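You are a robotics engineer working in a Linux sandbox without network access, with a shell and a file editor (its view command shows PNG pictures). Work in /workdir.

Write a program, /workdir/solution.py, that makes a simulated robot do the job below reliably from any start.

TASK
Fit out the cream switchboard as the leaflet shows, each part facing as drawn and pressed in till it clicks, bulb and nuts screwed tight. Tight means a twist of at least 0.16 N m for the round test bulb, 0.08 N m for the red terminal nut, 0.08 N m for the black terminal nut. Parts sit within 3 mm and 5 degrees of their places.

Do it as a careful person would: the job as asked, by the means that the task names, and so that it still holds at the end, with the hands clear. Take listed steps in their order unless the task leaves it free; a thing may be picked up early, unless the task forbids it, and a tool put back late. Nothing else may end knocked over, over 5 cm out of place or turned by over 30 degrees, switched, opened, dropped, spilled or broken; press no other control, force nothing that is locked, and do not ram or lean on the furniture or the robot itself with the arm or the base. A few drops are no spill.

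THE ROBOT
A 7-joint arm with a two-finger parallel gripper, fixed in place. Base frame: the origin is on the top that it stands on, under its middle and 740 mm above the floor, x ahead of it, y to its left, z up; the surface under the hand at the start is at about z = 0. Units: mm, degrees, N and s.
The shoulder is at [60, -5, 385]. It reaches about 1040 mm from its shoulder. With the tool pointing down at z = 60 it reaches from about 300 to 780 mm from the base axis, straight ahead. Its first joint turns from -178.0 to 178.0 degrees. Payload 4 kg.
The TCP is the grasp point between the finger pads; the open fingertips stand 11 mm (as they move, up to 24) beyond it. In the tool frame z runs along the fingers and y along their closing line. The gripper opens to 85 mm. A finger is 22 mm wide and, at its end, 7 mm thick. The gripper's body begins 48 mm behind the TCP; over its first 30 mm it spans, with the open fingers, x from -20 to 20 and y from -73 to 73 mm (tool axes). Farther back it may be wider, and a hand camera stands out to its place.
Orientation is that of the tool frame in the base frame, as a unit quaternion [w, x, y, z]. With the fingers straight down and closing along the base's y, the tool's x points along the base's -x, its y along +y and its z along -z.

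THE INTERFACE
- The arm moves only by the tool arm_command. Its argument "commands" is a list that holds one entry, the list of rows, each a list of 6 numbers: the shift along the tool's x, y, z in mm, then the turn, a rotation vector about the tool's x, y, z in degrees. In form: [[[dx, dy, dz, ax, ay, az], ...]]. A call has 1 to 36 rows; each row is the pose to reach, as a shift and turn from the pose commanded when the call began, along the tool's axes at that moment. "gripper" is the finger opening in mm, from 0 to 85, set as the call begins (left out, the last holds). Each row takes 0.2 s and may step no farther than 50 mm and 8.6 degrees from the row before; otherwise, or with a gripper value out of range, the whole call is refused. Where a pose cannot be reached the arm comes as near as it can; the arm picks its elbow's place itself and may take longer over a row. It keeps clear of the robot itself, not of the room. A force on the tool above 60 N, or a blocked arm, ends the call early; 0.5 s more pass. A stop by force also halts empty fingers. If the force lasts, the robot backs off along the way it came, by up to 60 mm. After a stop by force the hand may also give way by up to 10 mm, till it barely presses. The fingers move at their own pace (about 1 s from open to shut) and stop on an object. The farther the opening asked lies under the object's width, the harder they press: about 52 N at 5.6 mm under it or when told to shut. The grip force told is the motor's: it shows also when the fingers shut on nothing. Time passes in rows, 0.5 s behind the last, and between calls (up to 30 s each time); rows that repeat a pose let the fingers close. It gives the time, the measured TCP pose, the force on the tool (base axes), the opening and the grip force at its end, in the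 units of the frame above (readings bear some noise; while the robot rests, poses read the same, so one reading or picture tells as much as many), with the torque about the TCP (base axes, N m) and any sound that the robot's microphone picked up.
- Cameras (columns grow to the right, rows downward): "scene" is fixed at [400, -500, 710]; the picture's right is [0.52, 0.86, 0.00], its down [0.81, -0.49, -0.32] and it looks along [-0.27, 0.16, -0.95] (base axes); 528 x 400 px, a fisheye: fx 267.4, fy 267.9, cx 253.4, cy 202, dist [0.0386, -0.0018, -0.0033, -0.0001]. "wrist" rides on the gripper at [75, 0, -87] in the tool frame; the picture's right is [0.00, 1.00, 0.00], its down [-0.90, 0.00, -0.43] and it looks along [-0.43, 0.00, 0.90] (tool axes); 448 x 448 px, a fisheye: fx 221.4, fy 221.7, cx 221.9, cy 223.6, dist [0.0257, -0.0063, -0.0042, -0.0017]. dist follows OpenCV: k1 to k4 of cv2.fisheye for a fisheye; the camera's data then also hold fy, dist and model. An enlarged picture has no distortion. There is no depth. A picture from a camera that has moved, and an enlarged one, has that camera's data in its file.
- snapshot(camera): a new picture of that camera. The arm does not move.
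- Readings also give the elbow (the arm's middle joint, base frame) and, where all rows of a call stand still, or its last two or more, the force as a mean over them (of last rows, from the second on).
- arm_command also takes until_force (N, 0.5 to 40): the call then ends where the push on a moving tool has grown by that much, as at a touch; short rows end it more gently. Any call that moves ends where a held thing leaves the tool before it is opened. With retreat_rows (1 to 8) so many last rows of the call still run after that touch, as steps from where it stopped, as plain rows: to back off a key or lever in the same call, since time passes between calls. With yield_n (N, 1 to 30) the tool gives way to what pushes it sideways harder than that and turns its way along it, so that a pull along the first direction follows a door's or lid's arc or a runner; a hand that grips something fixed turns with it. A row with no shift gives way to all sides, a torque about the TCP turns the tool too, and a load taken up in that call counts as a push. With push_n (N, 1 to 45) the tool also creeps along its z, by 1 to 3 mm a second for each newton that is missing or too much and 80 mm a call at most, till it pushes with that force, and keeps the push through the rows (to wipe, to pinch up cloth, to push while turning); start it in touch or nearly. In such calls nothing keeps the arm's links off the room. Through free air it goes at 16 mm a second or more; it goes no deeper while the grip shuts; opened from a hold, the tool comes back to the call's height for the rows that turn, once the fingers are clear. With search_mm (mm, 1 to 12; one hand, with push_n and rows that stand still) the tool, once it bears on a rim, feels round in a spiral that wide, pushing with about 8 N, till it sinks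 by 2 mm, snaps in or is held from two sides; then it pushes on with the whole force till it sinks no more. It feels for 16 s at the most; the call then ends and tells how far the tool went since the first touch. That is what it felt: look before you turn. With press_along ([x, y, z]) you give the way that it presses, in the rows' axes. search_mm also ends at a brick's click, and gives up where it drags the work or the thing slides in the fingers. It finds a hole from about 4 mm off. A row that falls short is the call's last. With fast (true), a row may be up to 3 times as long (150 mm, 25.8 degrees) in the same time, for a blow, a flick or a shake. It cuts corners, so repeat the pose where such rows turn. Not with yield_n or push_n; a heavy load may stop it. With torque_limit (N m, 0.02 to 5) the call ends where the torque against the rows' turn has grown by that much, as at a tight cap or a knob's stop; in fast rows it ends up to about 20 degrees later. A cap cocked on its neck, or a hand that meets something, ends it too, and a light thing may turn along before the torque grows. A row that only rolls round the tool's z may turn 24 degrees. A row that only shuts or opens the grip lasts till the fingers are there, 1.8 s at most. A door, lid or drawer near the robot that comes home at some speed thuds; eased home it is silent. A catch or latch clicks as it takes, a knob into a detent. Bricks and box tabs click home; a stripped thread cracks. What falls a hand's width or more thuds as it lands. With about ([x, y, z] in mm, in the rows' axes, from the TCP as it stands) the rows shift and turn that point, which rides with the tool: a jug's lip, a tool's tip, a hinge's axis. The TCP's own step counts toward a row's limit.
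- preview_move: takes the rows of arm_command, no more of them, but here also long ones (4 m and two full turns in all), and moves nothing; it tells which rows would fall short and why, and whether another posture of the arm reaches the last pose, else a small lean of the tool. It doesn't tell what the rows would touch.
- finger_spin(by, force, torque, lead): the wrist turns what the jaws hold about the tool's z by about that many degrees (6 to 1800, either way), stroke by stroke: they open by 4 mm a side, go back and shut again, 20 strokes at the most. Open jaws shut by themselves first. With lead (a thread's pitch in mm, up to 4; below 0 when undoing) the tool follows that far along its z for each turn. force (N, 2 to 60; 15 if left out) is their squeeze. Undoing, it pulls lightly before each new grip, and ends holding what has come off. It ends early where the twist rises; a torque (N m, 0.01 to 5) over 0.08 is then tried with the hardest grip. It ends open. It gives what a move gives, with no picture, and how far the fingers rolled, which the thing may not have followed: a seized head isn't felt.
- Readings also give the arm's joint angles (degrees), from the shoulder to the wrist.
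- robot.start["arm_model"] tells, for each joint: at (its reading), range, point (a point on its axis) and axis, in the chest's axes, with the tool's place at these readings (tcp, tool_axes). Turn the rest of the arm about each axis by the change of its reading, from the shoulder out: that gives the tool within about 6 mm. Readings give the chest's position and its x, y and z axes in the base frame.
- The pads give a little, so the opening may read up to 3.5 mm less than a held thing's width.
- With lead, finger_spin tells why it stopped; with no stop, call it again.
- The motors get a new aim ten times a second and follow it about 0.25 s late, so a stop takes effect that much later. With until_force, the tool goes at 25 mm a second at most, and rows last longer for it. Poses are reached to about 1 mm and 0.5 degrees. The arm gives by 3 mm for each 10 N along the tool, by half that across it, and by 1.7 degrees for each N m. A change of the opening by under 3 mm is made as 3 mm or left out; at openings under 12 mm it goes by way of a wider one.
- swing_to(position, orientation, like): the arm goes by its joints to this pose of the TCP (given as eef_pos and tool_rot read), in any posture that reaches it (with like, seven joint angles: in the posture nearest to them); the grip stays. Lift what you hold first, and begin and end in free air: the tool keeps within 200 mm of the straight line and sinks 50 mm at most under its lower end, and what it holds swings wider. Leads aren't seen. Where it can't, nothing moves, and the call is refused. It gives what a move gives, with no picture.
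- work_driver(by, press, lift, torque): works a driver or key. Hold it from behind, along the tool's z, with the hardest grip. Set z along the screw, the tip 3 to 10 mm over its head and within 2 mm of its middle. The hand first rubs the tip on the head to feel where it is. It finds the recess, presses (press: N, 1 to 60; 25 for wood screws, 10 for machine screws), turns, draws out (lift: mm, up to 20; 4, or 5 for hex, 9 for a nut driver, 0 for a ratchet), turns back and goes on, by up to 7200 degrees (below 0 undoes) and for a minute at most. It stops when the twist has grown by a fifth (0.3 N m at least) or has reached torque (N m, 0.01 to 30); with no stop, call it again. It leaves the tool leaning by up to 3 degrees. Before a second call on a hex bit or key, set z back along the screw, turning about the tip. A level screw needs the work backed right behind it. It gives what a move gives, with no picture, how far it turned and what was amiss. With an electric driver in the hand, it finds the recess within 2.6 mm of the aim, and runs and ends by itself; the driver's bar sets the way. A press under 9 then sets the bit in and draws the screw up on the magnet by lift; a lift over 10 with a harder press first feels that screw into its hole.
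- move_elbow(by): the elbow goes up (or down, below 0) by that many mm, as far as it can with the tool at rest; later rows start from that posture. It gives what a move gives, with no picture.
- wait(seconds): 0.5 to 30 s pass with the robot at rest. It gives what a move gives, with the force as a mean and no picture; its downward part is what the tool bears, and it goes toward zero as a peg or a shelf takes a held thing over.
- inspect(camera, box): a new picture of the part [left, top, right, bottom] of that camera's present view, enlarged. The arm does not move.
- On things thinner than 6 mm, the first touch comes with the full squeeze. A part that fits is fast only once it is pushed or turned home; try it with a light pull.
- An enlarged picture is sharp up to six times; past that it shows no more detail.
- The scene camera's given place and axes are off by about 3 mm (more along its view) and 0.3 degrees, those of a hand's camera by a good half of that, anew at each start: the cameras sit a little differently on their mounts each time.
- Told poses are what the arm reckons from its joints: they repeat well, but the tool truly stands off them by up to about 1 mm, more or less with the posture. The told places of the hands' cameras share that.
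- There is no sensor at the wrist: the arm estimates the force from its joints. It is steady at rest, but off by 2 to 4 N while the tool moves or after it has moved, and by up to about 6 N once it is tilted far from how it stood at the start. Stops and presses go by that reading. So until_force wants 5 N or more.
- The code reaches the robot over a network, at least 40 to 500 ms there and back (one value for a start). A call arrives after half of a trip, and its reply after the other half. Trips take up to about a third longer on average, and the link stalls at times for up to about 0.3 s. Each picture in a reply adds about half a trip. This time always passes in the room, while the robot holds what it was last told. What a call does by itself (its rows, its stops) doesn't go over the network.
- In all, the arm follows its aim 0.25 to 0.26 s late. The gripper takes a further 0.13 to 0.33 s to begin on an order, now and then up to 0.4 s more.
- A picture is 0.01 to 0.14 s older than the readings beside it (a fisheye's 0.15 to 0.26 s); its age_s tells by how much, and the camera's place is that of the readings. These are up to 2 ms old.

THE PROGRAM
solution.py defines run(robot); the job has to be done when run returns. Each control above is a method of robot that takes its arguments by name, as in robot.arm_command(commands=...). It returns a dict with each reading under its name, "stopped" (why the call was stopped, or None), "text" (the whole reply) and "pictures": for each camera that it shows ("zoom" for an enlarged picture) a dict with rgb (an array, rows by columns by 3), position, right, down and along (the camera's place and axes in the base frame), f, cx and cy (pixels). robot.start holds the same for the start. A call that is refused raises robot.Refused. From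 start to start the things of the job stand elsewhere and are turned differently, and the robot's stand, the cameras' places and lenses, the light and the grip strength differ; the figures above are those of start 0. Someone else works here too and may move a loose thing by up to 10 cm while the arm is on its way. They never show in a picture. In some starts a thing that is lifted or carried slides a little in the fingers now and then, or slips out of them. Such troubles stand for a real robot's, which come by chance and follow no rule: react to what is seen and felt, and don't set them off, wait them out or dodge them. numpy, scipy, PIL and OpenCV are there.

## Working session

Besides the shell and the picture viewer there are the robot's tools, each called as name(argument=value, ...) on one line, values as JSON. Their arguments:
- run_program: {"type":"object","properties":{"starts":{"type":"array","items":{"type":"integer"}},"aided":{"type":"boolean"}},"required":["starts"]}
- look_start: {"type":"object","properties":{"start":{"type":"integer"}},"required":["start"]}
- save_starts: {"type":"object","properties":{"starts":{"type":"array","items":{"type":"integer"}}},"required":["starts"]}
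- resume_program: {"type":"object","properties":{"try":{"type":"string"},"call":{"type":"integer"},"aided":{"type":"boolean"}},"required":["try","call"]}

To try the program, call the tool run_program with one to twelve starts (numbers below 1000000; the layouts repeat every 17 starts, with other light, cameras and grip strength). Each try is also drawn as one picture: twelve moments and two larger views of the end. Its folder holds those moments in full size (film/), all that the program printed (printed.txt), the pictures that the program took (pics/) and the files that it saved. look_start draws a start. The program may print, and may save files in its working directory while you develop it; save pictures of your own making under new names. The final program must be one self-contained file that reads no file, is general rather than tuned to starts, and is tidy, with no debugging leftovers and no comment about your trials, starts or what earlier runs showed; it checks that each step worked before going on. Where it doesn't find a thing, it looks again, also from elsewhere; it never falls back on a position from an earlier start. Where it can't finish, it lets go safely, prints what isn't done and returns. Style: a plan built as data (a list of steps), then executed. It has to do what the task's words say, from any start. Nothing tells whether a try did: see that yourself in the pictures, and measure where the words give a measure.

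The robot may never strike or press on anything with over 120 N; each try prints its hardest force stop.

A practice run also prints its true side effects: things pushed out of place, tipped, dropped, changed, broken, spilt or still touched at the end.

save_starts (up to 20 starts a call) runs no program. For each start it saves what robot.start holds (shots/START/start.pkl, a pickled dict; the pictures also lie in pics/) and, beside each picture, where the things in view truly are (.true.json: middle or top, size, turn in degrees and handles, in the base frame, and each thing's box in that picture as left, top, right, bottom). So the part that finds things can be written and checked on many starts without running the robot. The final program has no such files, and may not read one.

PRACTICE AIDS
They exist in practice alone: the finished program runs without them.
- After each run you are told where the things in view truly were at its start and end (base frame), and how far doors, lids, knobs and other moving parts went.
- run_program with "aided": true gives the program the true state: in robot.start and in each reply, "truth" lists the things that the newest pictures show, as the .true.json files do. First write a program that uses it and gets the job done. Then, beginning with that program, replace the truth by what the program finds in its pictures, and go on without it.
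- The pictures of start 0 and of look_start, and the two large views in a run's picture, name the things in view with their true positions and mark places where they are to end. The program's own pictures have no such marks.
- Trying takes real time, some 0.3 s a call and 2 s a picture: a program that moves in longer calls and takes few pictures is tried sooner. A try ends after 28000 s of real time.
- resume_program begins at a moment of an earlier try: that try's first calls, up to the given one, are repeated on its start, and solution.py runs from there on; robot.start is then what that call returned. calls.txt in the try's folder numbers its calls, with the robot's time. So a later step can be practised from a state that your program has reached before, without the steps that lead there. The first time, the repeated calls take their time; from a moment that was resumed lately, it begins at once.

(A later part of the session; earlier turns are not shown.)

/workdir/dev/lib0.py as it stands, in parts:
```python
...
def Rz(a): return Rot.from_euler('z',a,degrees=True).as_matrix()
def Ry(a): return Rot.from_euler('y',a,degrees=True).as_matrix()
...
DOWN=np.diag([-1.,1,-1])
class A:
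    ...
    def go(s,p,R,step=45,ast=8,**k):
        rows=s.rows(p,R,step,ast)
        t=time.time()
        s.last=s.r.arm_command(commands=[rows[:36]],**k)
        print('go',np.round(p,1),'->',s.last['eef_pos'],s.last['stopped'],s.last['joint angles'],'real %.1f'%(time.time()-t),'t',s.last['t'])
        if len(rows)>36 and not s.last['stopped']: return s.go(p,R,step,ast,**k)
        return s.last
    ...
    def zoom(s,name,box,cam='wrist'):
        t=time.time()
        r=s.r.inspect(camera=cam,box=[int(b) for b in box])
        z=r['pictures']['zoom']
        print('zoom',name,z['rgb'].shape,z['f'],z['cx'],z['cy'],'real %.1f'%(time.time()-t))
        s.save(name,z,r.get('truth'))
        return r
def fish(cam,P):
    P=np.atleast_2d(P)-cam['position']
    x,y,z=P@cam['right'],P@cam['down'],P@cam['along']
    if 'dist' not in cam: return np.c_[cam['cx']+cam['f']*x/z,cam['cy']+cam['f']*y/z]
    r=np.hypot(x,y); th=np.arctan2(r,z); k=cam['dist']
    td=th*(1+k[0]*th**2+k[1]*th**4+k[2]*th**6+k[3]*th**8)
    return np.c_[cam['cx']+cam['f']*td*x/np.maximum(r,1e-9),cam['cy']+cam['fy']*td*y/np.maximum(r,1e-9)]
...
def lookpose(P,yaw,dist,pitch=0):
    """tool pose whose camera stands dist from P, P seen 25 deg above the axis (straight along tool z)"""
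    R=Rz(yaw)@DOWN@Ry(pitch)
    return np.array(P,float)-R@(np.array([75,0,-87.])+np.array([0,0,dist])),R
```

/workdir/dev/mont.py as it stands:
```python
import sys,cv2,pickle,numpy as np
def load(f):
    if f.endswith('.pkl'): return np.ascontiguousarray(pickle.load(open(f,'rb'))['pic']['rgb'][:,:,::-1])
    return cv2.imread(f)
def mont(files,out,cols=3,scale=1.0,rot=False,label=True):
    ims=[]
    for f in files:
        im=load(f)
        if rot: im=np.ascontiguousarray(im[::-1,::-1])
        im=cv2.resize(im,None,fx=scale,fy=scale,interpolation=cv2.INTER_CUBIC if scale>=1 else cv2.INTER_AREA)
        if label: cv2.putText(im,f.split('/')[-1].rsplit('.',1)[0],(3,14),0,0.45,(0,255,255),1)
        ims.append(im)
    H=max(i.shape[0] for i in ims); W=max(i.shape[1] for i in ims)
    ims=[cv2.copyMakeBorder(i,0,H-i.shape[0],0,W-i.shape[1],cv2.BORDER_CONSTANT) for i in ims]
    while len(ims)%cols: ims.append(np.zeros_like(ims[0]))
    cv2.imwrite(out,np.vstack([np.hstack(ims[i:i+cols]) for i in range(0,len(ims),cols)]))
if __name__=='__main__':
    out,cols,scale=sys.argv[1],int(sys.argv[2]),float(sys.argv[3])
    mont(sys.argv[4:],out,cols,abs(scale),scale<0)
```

View /workdir/tmp/a.png

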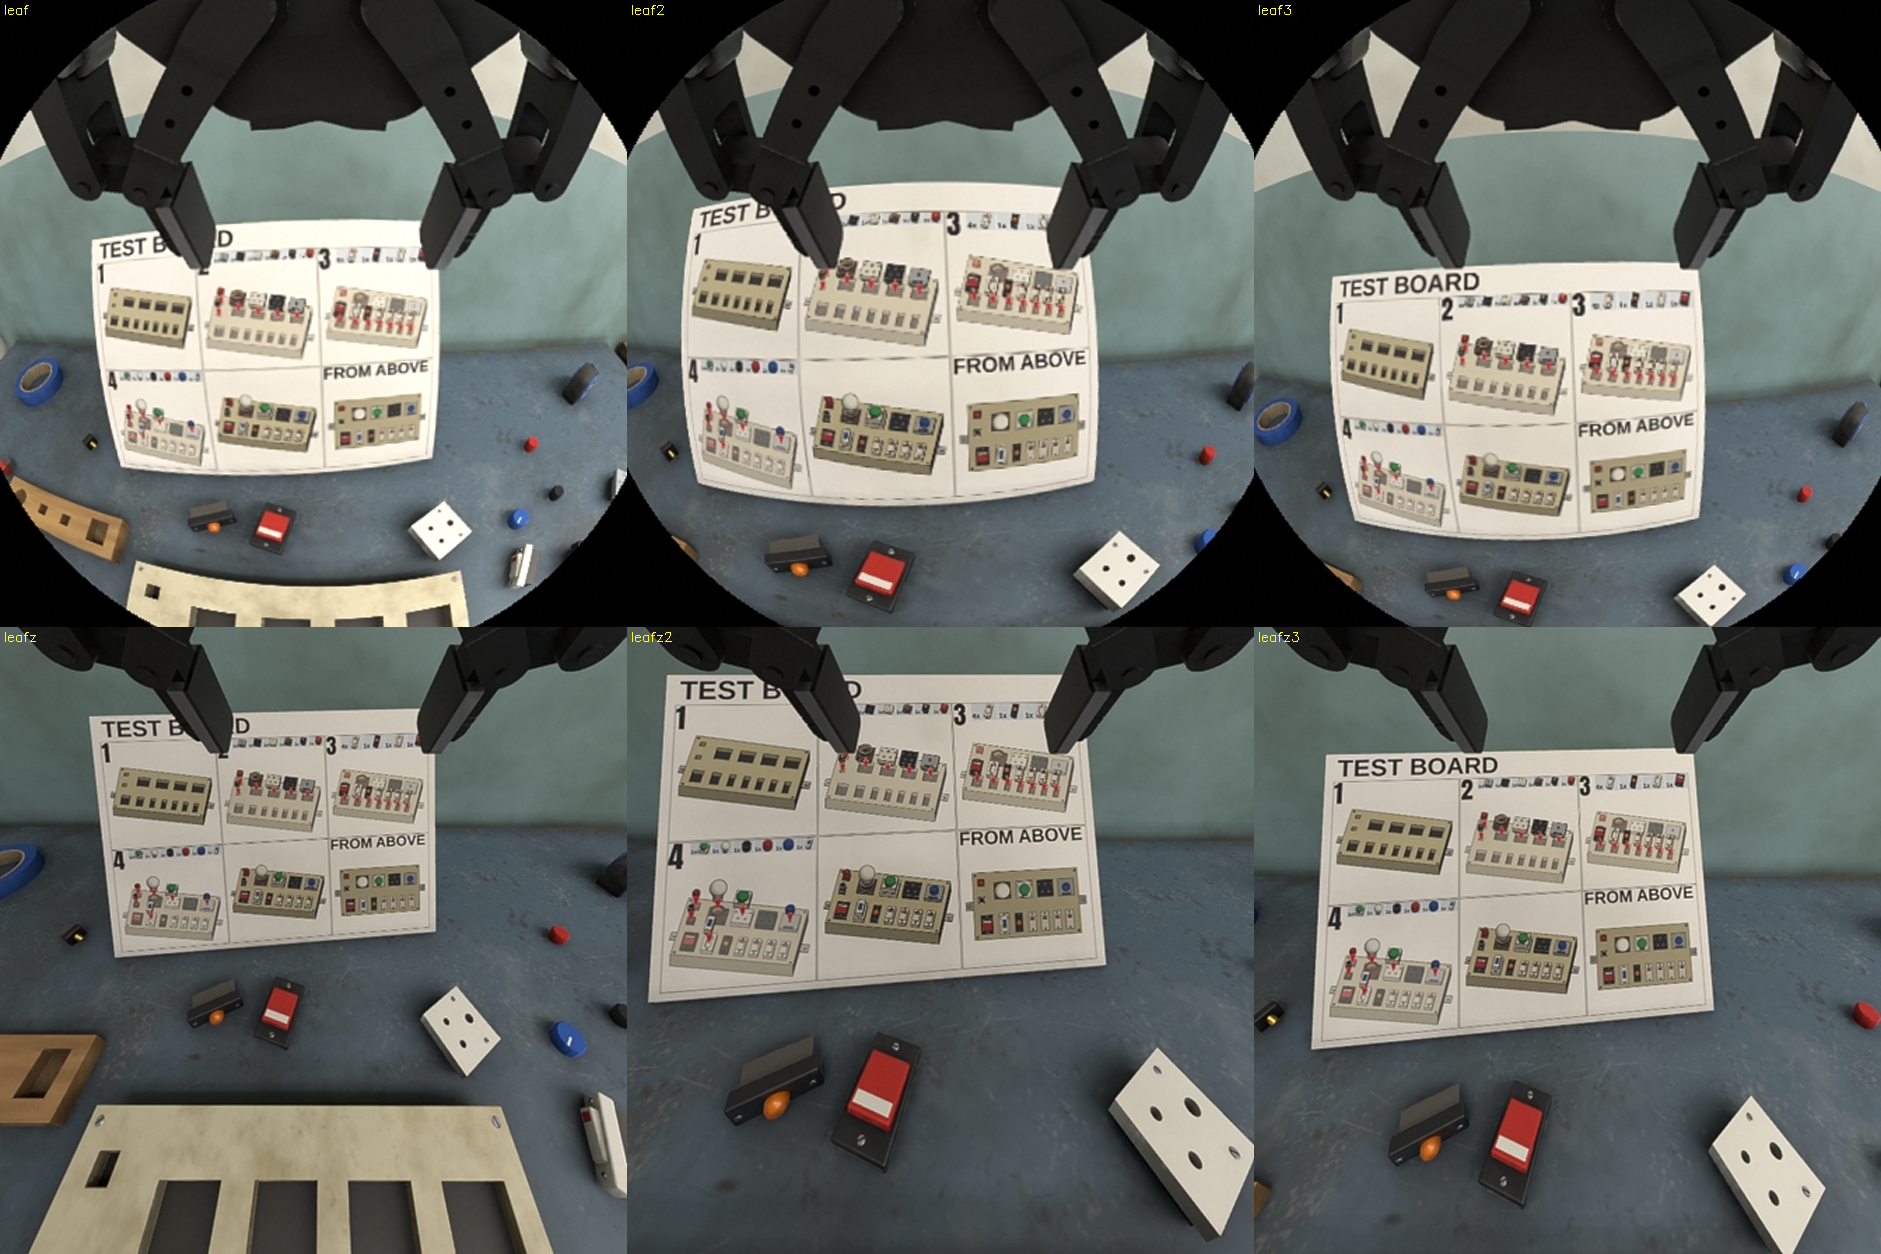

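View /workdir/tmp/b.png

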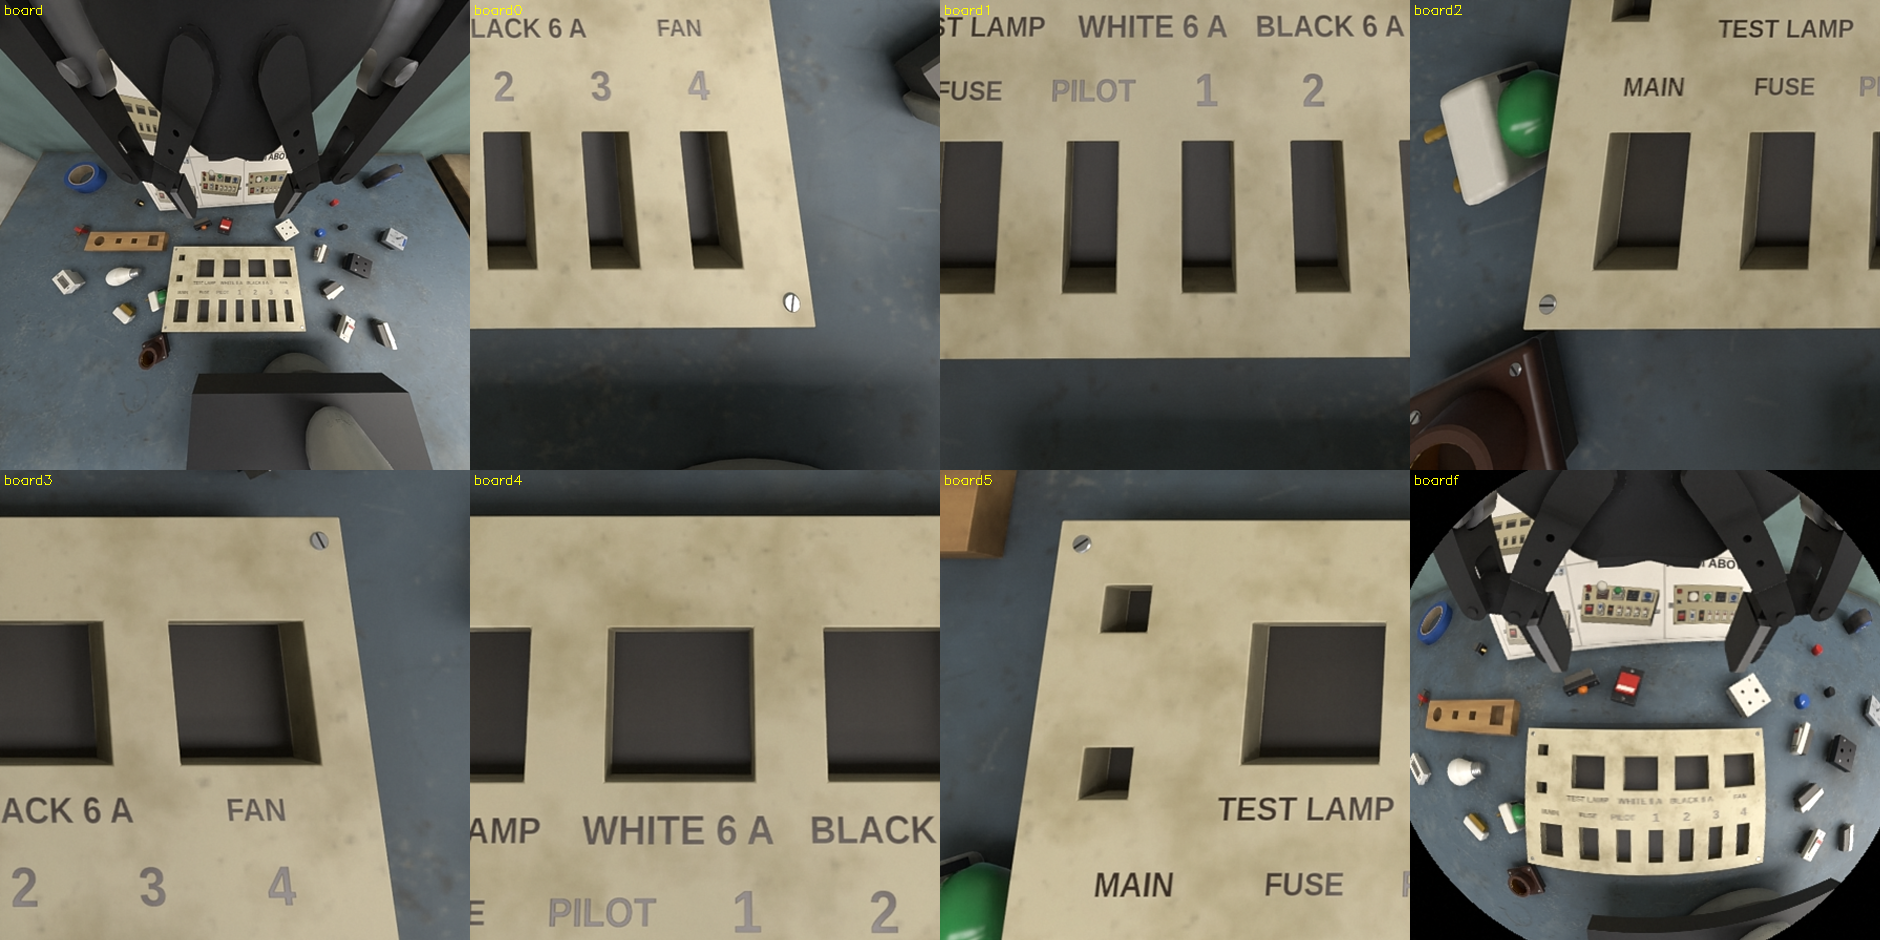

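View /workdir/tmp/c.png

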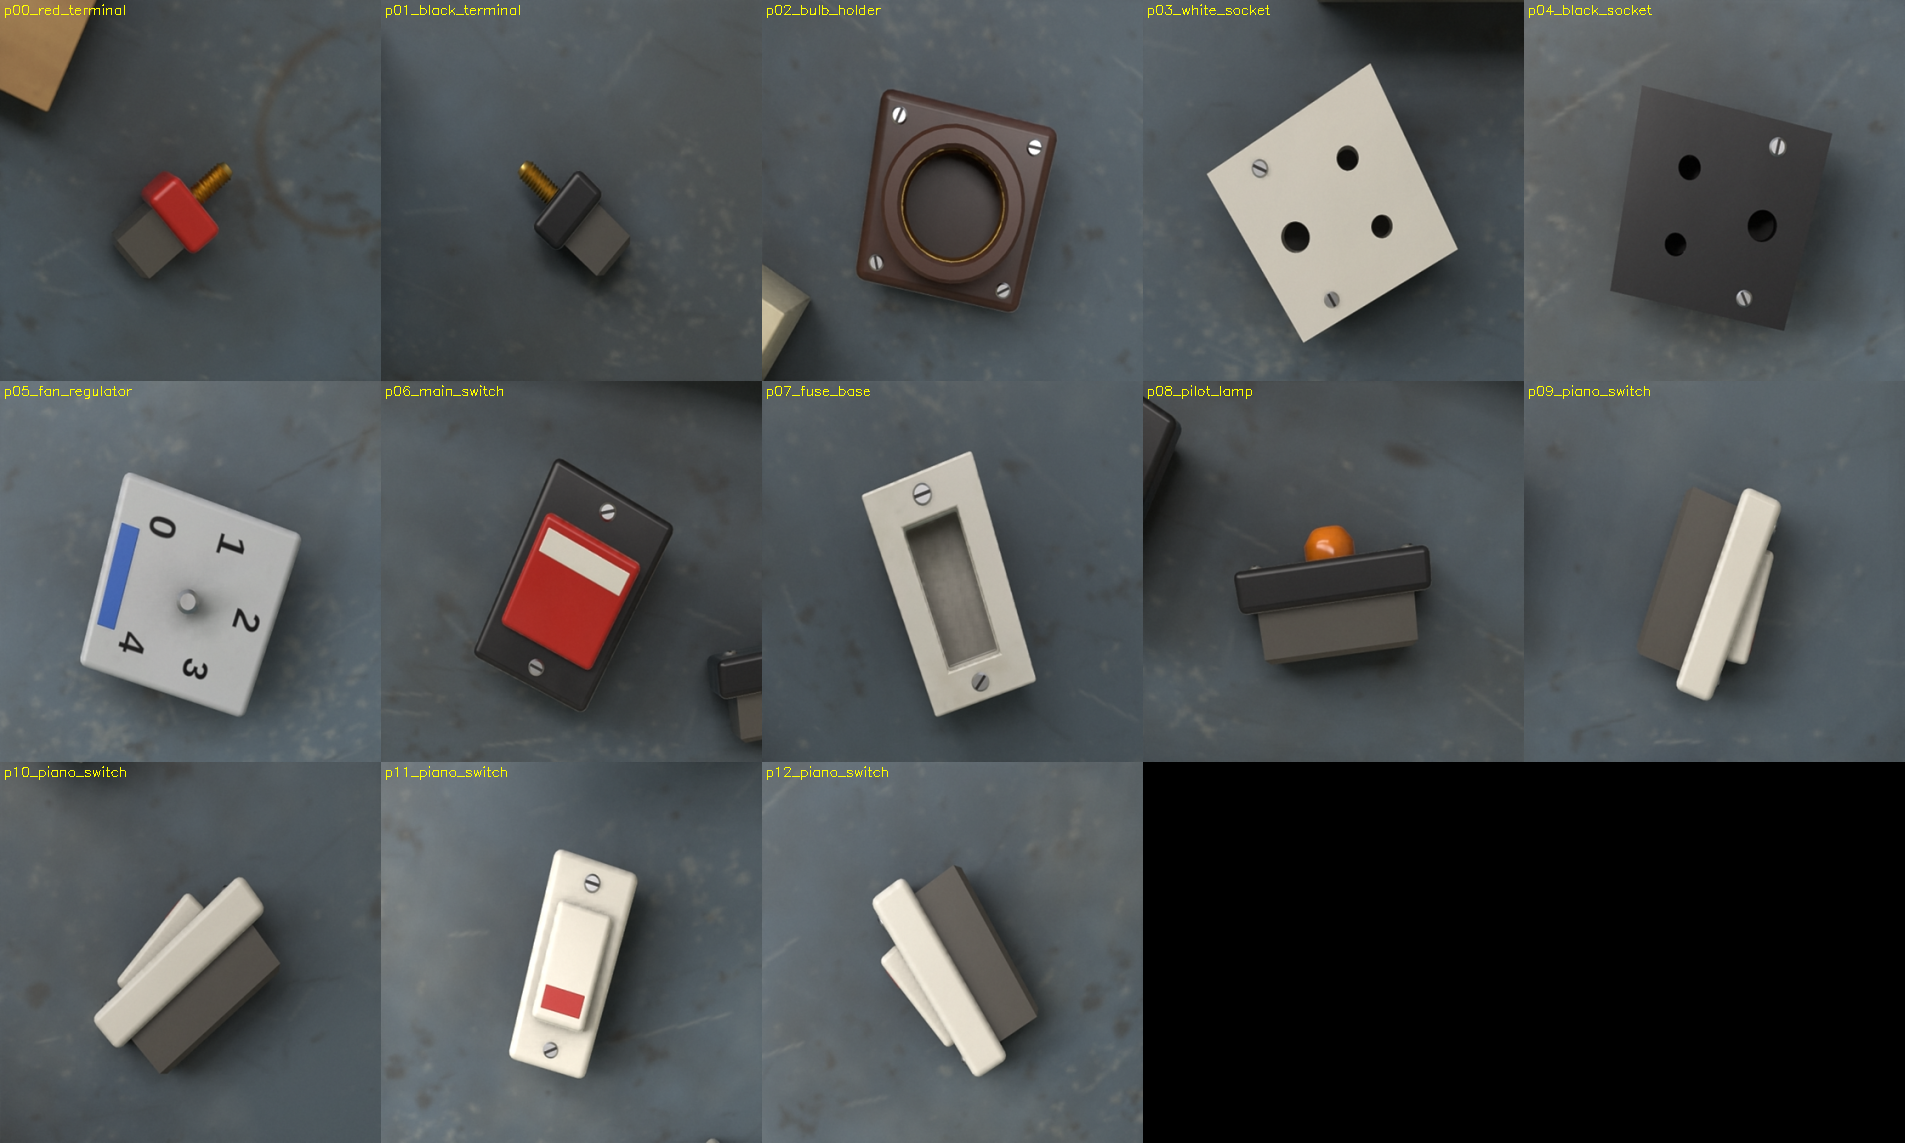

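```bash
cd /workdir && python3 - <<'EOF'
import pickle,glob
seen=set()
for f in sorted(glob.glob('runs/004_start0/*.pkl')):
    e=pickle.load(open(f,'rb'))['extra']
    if e:
        for t in e:
            k=(t['name'],tuple(t.get('centre',())))
            if k not in seen: seen.add(k); print(f.split('/')[-1],t)
EOF
cat >> dev/lib0.py <<'EOF'
def _arc(s,p,R,**k):
    c=np.array([60,0,0.]); a=s.p-c; b=np.array(p,float)-c
    a0,a1=np.degrees(np.arctan2(a[1],a[0])),np.degrees(np.arctan2(b[1],b[0]))
    r0,r1=np.hypot(*a[:2]),np.hypot(*b[:2])
    w=Rot.from_matrix(s.R.T@R).as_rotvec()
    n=int(max(1,np.ceil(np.hypot(np.radians(a1-a0)*max(r0,r1),np.hypot(r1-r0,a[2]-b[2]))/45),np.ceil(np.degrees(np.linalg.norm(w))/8)))
    rows=[]
    for i in range(1,n+1):
        t=i/n; an=np.radians(a0+(a1-a0)*t); r=r0+(r1-r0)*t
        q=c+[r*np.cos(an),r*np.sin(an),a[2]+(b[2]-a[2])*t]
        rows.append([float(x) for x in np.r_[s.R.T@(q-s.p),np.degrees(w)*t]])
    if len(rows)>33:
        s.last=s.r.arm_command(commands=[rows[:30]],**k); return _arc(s,p,R,**k)
    s.last=s.r.arm_command(commands=[rows+rows[-1:]*2],**k)
    print('arc',np.round(p,1),'->',s.last['eef_pos'],s.last['tool_rot'],s.last['stopped'],s.last['joint angles'],s.last['elbow'])
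    return s.last
A.arc=_arc
EOF
cat > dev/e3.py <<'EOF'
def run(robot):
    a=A(robot); a.init()
    T=robot.start['truth']
    r=a.go([470,130,330],DOWN@Ry(-40)); r=a.go([470,130,330],DOWN@Ry(-40))
    # boxes in the 180-deg turned picture, scale 1.4
    for n,(x0,y0,x1,y1) in dict(l2=(1440,292,1580,425),l3=(1570,285,1705,415),l4=(1335,420,1465,530),l5=(1455,425,1585,525),l6=(1580,430,1700,520),l6a=(1585,450,1650,515),l6b=(1630,445,1695,510),l4a=(1352,445,1420,515),l2a=(1448,325,1515,385),l3a=(1578,325,1645,390),l2b=(1500,330,1567,395),l4b=(1385,450,1452,520)).items():
        f=lambda x:447-(x-1254)/1.4; g=lambda y:447-y/1.4
        a.zoom(n,[f(x1),g(y1),f(x0),g(y0)])
    for i,yaw in enumerate([-60,-15,30,75]):
        a.arc([400,-200,330],Rz(yaw)@DOWN@Ry(0))
        sc=robot.start['pictures']['scene']; uv=fish(sc,a.p+[0,0,100])[0]
        a.zoom('hand%d'%i,np.clip([uv[0]-130,uv[1]-130,uv[0]+130,uv[1]+130],0,[527,399,527,399]),'scene')
    extra=[('rnut',[518,-183,10]),('bnut',[430,-194,10]),('knob',[414,-117,9]),('green',[230,344,15]),('carrier',[201,428,10]),('bulb',[291,451,20]),('rack',[386,450,20])]
    for i,(n,c) in enumerate(extra):
        yaw=np.degrees(np.arctan2(c[1],c[0]))*0.5
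        p,R=lookpose(c,yaw,260); a.arc(p,R)
        a.zat('p%02d_%s'%(i,n),c,110 if n=='rack' else 48)
EOF
cat dev/lib0.py dev/e3.py > solution.py
```

```text
board.pkl {'name': 'red terminal', 'centre': [421.0, 619.0, 10.0], 'size': [20.0, 20.0, 36.0], 'yaw': -23.0, 'tilt': 90, 'foot_top_z': [0.0, 20.0]}
board.pkl {'name': 'black terminal', 'centre': [517.0, 466.0, 10.0], 'size': [20.0, 20.0, 36.0], 'yaw': 70.0, 'tilt': 90, 'foot_top_z': [0.0, 20.0]}
board.pkl {'name': 'bulb holder', 'centre': [127.0, 333.0, 22.0], 'size': [50.0, 50.0, 43.0], 'yaw': -67.0, 'tilt': 0, 'foot_top_z': [0.0, 43.0]}
board.pkl {'name': 'white socket', 'centre': [418.0, -5.0, 15.0], 'size': [50.0, 50.0, 30.0], 'yaw': -150.0, 'tilt': 0, 'foot_top_z': [0.0, 30.0]}
board.pkl {'name': 'black socket', 'centre': [316.0, -193.0, 15.0], 'size': [50.0, 50.0, 30.0], 'yaw': -28.0, 'tilt': 0, 'foot_top_z': [0.0, 30.0]}
board.pkl {'name': 'fan regulator', 'centre': [391.0, -324.0, 19.0], 'size': [50.0, 50.0, 37.0], 'yaw': -37.0, 'tilt': 0, 'foot_top_z': [0.0, 37.0]}
board.pkl {'name': 'main switch', 'centre': [433.0, 176.0, 16.0], 'size': [36.0, 54.0, 31.0], 'yaw': 74.0, 'tilt': 0, 'foot_top_z': [0.0, 31.0]}
board.pkl {'name': 'fuse base', 'centre': [276.0, 591.0, 14.0], 'size': [30.0, 58.0, 28.0], 'yaw': -38.0, 'tilt': 0, 'foot_top_z': [0.0, 28.0]}
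board.pkl {'name': 'pilot lamp', 'centre': [440.0, 248.0, 12.0], 'size': [23.0, 54.0, 33.0], 'yaw': 22.0, 'tilt': 90, 'foot_top_z': [0.0, 23.0]}
board.pkl {'name': 'piano switch', 'centre': [348.0, -103.0, 12.0], 'size': [23.0, 54.0, 31.0], 'yaw': -119.0, 'tilt': 90, 'foot_top_z': [0.0, 23.0]}
board.pkl {'name': 'piano switch', 'centre': [252.0, -111.0, 12.0], 'size': [23.0, 54.0, 31.0], 'yaw': 29.0, 'tilt': 90, 'foot_top_z': [0.0, 23.0]}
board.pkl {'name': 'piano switch', 'centre': [170.0, -121.0, 16.0], 'size': [23.0, 54.0, 31.0], 'yaw': -123.0, 'tilt': 0, 'foot_top_z': [0.0, 31.0]}
board.pkl {'name': 'piano switch', 'centre': [154.0, -218.0, 12.0], 'size': [23.0, 54.0, 31.0], 'yaw': 95.0, 'tilt': 90, 'foot_top_z': [0.0, 23.0]}
board.pkl {'name': 'fuse carrier', 'centre': [201.0, 428.0, 10.0], 'size': [20.0, 46.0, 27.0], 'yaw': -33.0, 'tilt': 90, 'foot_top_z': [0.0, 20.0]}
board.pkl {'name': 'regulator knob', 'centre': [414.0, -117.0, 9.0], 'size': [25.0, 24.0, 17.0], 'yaw': 40.0, 'tilt': 0, 'foot_top_z': [0.0, 17.0]}
board.pkl {'name': 'red terminal nut', 'centre': [518.0, -183.0, 10.0], 'size': [19.0, 18.0, 19.0], 'yaw': 167.0, 'tilt': 0, 'foot_top_z': [0.0, 19.0]}
```

run_program(starts=[0], aided=true)

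```text
start 0: the program ran to its end; ended at 27 s after 36 calls; force stops 0; side effects: none; picture: runs/005_start0/film.png
truly, at the start (base frame, mm): red terminal middle [421.0, 619.0, 10.0], turned -23.0 degrees; black terminal middle [517.0, 466.0, 10.0], turned 70.0 degrees; bulb holder middle [127.0, 333.0, 22.0], turned -67.0 degrees; white socket middle [418.0, -5.0, 15.0], turned -150.0 degrees; black socket middle [316.0, -193.0, 15.0], turned -28.0 degrees; fan regulator middle [391.0, -324.0, 19.0], turned -37.0 degrees; main switch middle [433.0, 176.0, 16.0], turned 74.0 degrees; fuse base middle [276.0, 591.0, 14.0], turned -38.0 degrees; pilot lamp middle [440.0, 248.0, 12.0], turned 22.0 degrees; piano switch middle [348.0, -103.0, 12.0], turned -119.0 degrees; piano switch middle [252.0, -111.0, 12.0], turned 29.0 degrees; piano switch middle [170.0, -121.0, 16.0], turned -123.0 degrees; piano switch middle [154.0, -218.0, 12.0], turned 95.0 degrees; fuse carrier middle [201.0, 428.0, 10.0], turned -33.0 degrees; regulator knob middle [414.0, -117.0, 9.0], turned 40.0 degrees; red terminal nut middle [518.0, -183.0, 10.0], turned 167.0 degrees
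truly, at the end (base frame, mm): red terminal middle [421.0, 619.0, 10.0], turned -23.0 degrees; black terminal middle [517.0, 466.0, 10.0], turned 70.0 degrees; bulb holder middle [127.0, 333.0, 22.0], turned -67.0 degrees; white socket middle [418.0, -5.0, 15.0], turned -150.0 degrees; black socket middle [316.0, -193.0, 15.0], turned -28.0 degrees; fan regulator middle [391.0, -324.0, 19.0], turned -37.0 degrees; main switch middle [433.0, 176.0, 16.0], turned 74.0 degrees; fuse base middle [276.0, 591.0, 14.0], turned -38.0 degrees; pilot lamp middle [440.0, 248.0, 12.0], turned 22.0 degrees; piano switch middle [348.0, -103.0, 12.0], turned -119.0 degrees; piano switch middle [252.0, -111.0, 12.0], turned 29.0 degrees; piano switch middle [170.0, -121.0, 16.0], turned -123.0 degrees; piano switch middle [154.0, -218.0, 12.0], turned 95.0 degrees; fuse carrier middle [201.0, 428.0, 10.0], turned -33.0 degrees; regulator knob middle [414.0, -117.0, 9.0], turned 40.0 degrees; red terminal nut middle [518.0, -183.0, 10.0], turned 167.0 degrees
.1 -538.2 922.2 real 0.3
zoom l2a (448, 448, 3) 1671.3 -268.5 468.0 real 0.3
zoom l3a (448, 448, 3) 1671.3 465.1 478.1 real 0.3
zoom l2b (448, 448, 3) 1671.3 26.8 505.1 real 0.3
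zoom l4b (448, 448, 3) 1083.9 -440.1 987.6 real 0.3
arc [ 400 -200  330] -> [399.4, -199.7, 328.9] [0.001, 0.5, 0.866, 0.003] None [-50.5, 18.3, -25.6, 101.7, 8.5, 61.8, 141.9] [138.1, -104.1, 784.9]
zoom hand0 (528, 528, 3) 198.3 102.6 425.0 real 0.8
arc [ 400 -200  330] -> [401.2, -200.0, 330.0] [-0.001, 0.131, 0.991, 0.0] None [-66.3, 23.9, -49.7, 100.6, 20.0, 64.8, 175.3] [120.1, -155.0, 771.1]
zoom hand1 (528, 528, 3) 198.3 102.6 425.0 real 0.6
arc [ 400 -200  330] -> [399.4, -200.2, 330.3] [0.0, -0.26, 0.966, -0.002] None [-74.0, 67.2, -111.5, 100.8, 62.9, 105.0, 175.3] [152.9, -374.9, 553.1]
zoom hand2 (528, 528, 3) 198.8 101.5 426.1 real 0.6
arc [ 400 -200  330] -> [399.7, -198.3, 329.5] [0.0, -0.321, 0.947, -0.003] None [-68.3, 76.4, -122.0, 101.3, 68.4, 117.5, 175.3] [195.9, -384.0, 488.8]
zoom hand3 (528, 528, 3) 198.8 101.5 426.1 real 0.7
arc [ 591.9 -195.7  183. ] -> [591.7, -195.9, 182.9] [0.0, 0.085, 0.996, 0.002] None [-51.5, 79.6, -91.1, 76.0, 80.0, 93.4, 145.2] [308.0, -330.0, 466.8]
zoom p00_rnut (448, 448, 3) 960.6 225.7 707.5 real 0.4
arc [ 503.3 -209.8  183. ] -> [503.1, -209.6, 183.4] [0.002, 0.107, 0.994, 0.0] None [-63.3, 78.8, -93.4, 93.9, 78.8, 92.4, 136.6] [234.1, -373.0, 472.7]
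zoom p01_bnut (448, 448, 3) 970.2 225.8 714.6 real 0.4
arc [ 488.3 -127.3  182. ] -> [488.0, -127.3, 181.9] [-0.003, 0.067, 0.998, -0.002] None [-57.3, 77.7, -93.7, 102.3, 77.1, 91.2, 126.8] [271.0, -352.1, 480.1]
zoom p02_knob (448, 448, 3) 963.0 218.0 703.2 real 0.6
arc [296.1 379.3 188. ] -> [297.0, 379.7, 188.3] [0.002, -0.241, 0.97, -0.001] None [16.8, 72.9, -89.3, 102.2, 73.6, 85.9, 89.5] [446.1, 105.0, 514.9]
zoom p03_green (448, 448, 3) 965.4 223.3 717.7 real 0.4
arc [264.3 468.2 183. ] -> [264.3, 467.6, 182.1] [-0.001, -0.278, 0.961, 0.001] None [29.8, 74.8, -86.8, 89.4, 74.6, 86.9, 94.0] [415.9, 191.1, 501.9]
zoom p04_carrier (448, 448, 3) 975.1 223.3 711.4 real 0.6
arc [356.9 486.9 193. ] -> [357.4, 487.7, 194.1] [-0.001, -0.25, 0.968, 0.0] None [28.0, 75.6, -86.3, 74.2, 75.1, 90.4, 107.2] [423.9, 180.0, 495.0]
zoom p05_bulb (448, 448, 3) 970.2 225.8 714.6 real 0.4
arc [454.1 481.3 193. ] -> [454.7, 480.9, 193.2] [0.002, -0.215, 0.977, -0.001] None [25.8, 77.1, -85.1, 60.4, 76.7, 92.1, 118.8] [433.1, 168.0, 485.0]
zoom p06_rack (448, 448, 3) 358.6 222.1 458.6 real 0.4
```

```bash
cd /workdir && R=runs/005_start0; python3 dev/mont.py tmp/a.png 4 -1.0 $R/l*.pkl; python3 dev/mont.py tmp/c.png 4 0.9 $R/p[0-9]*.pkl $R/hand*.pkl
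```

```text
(no output)
```

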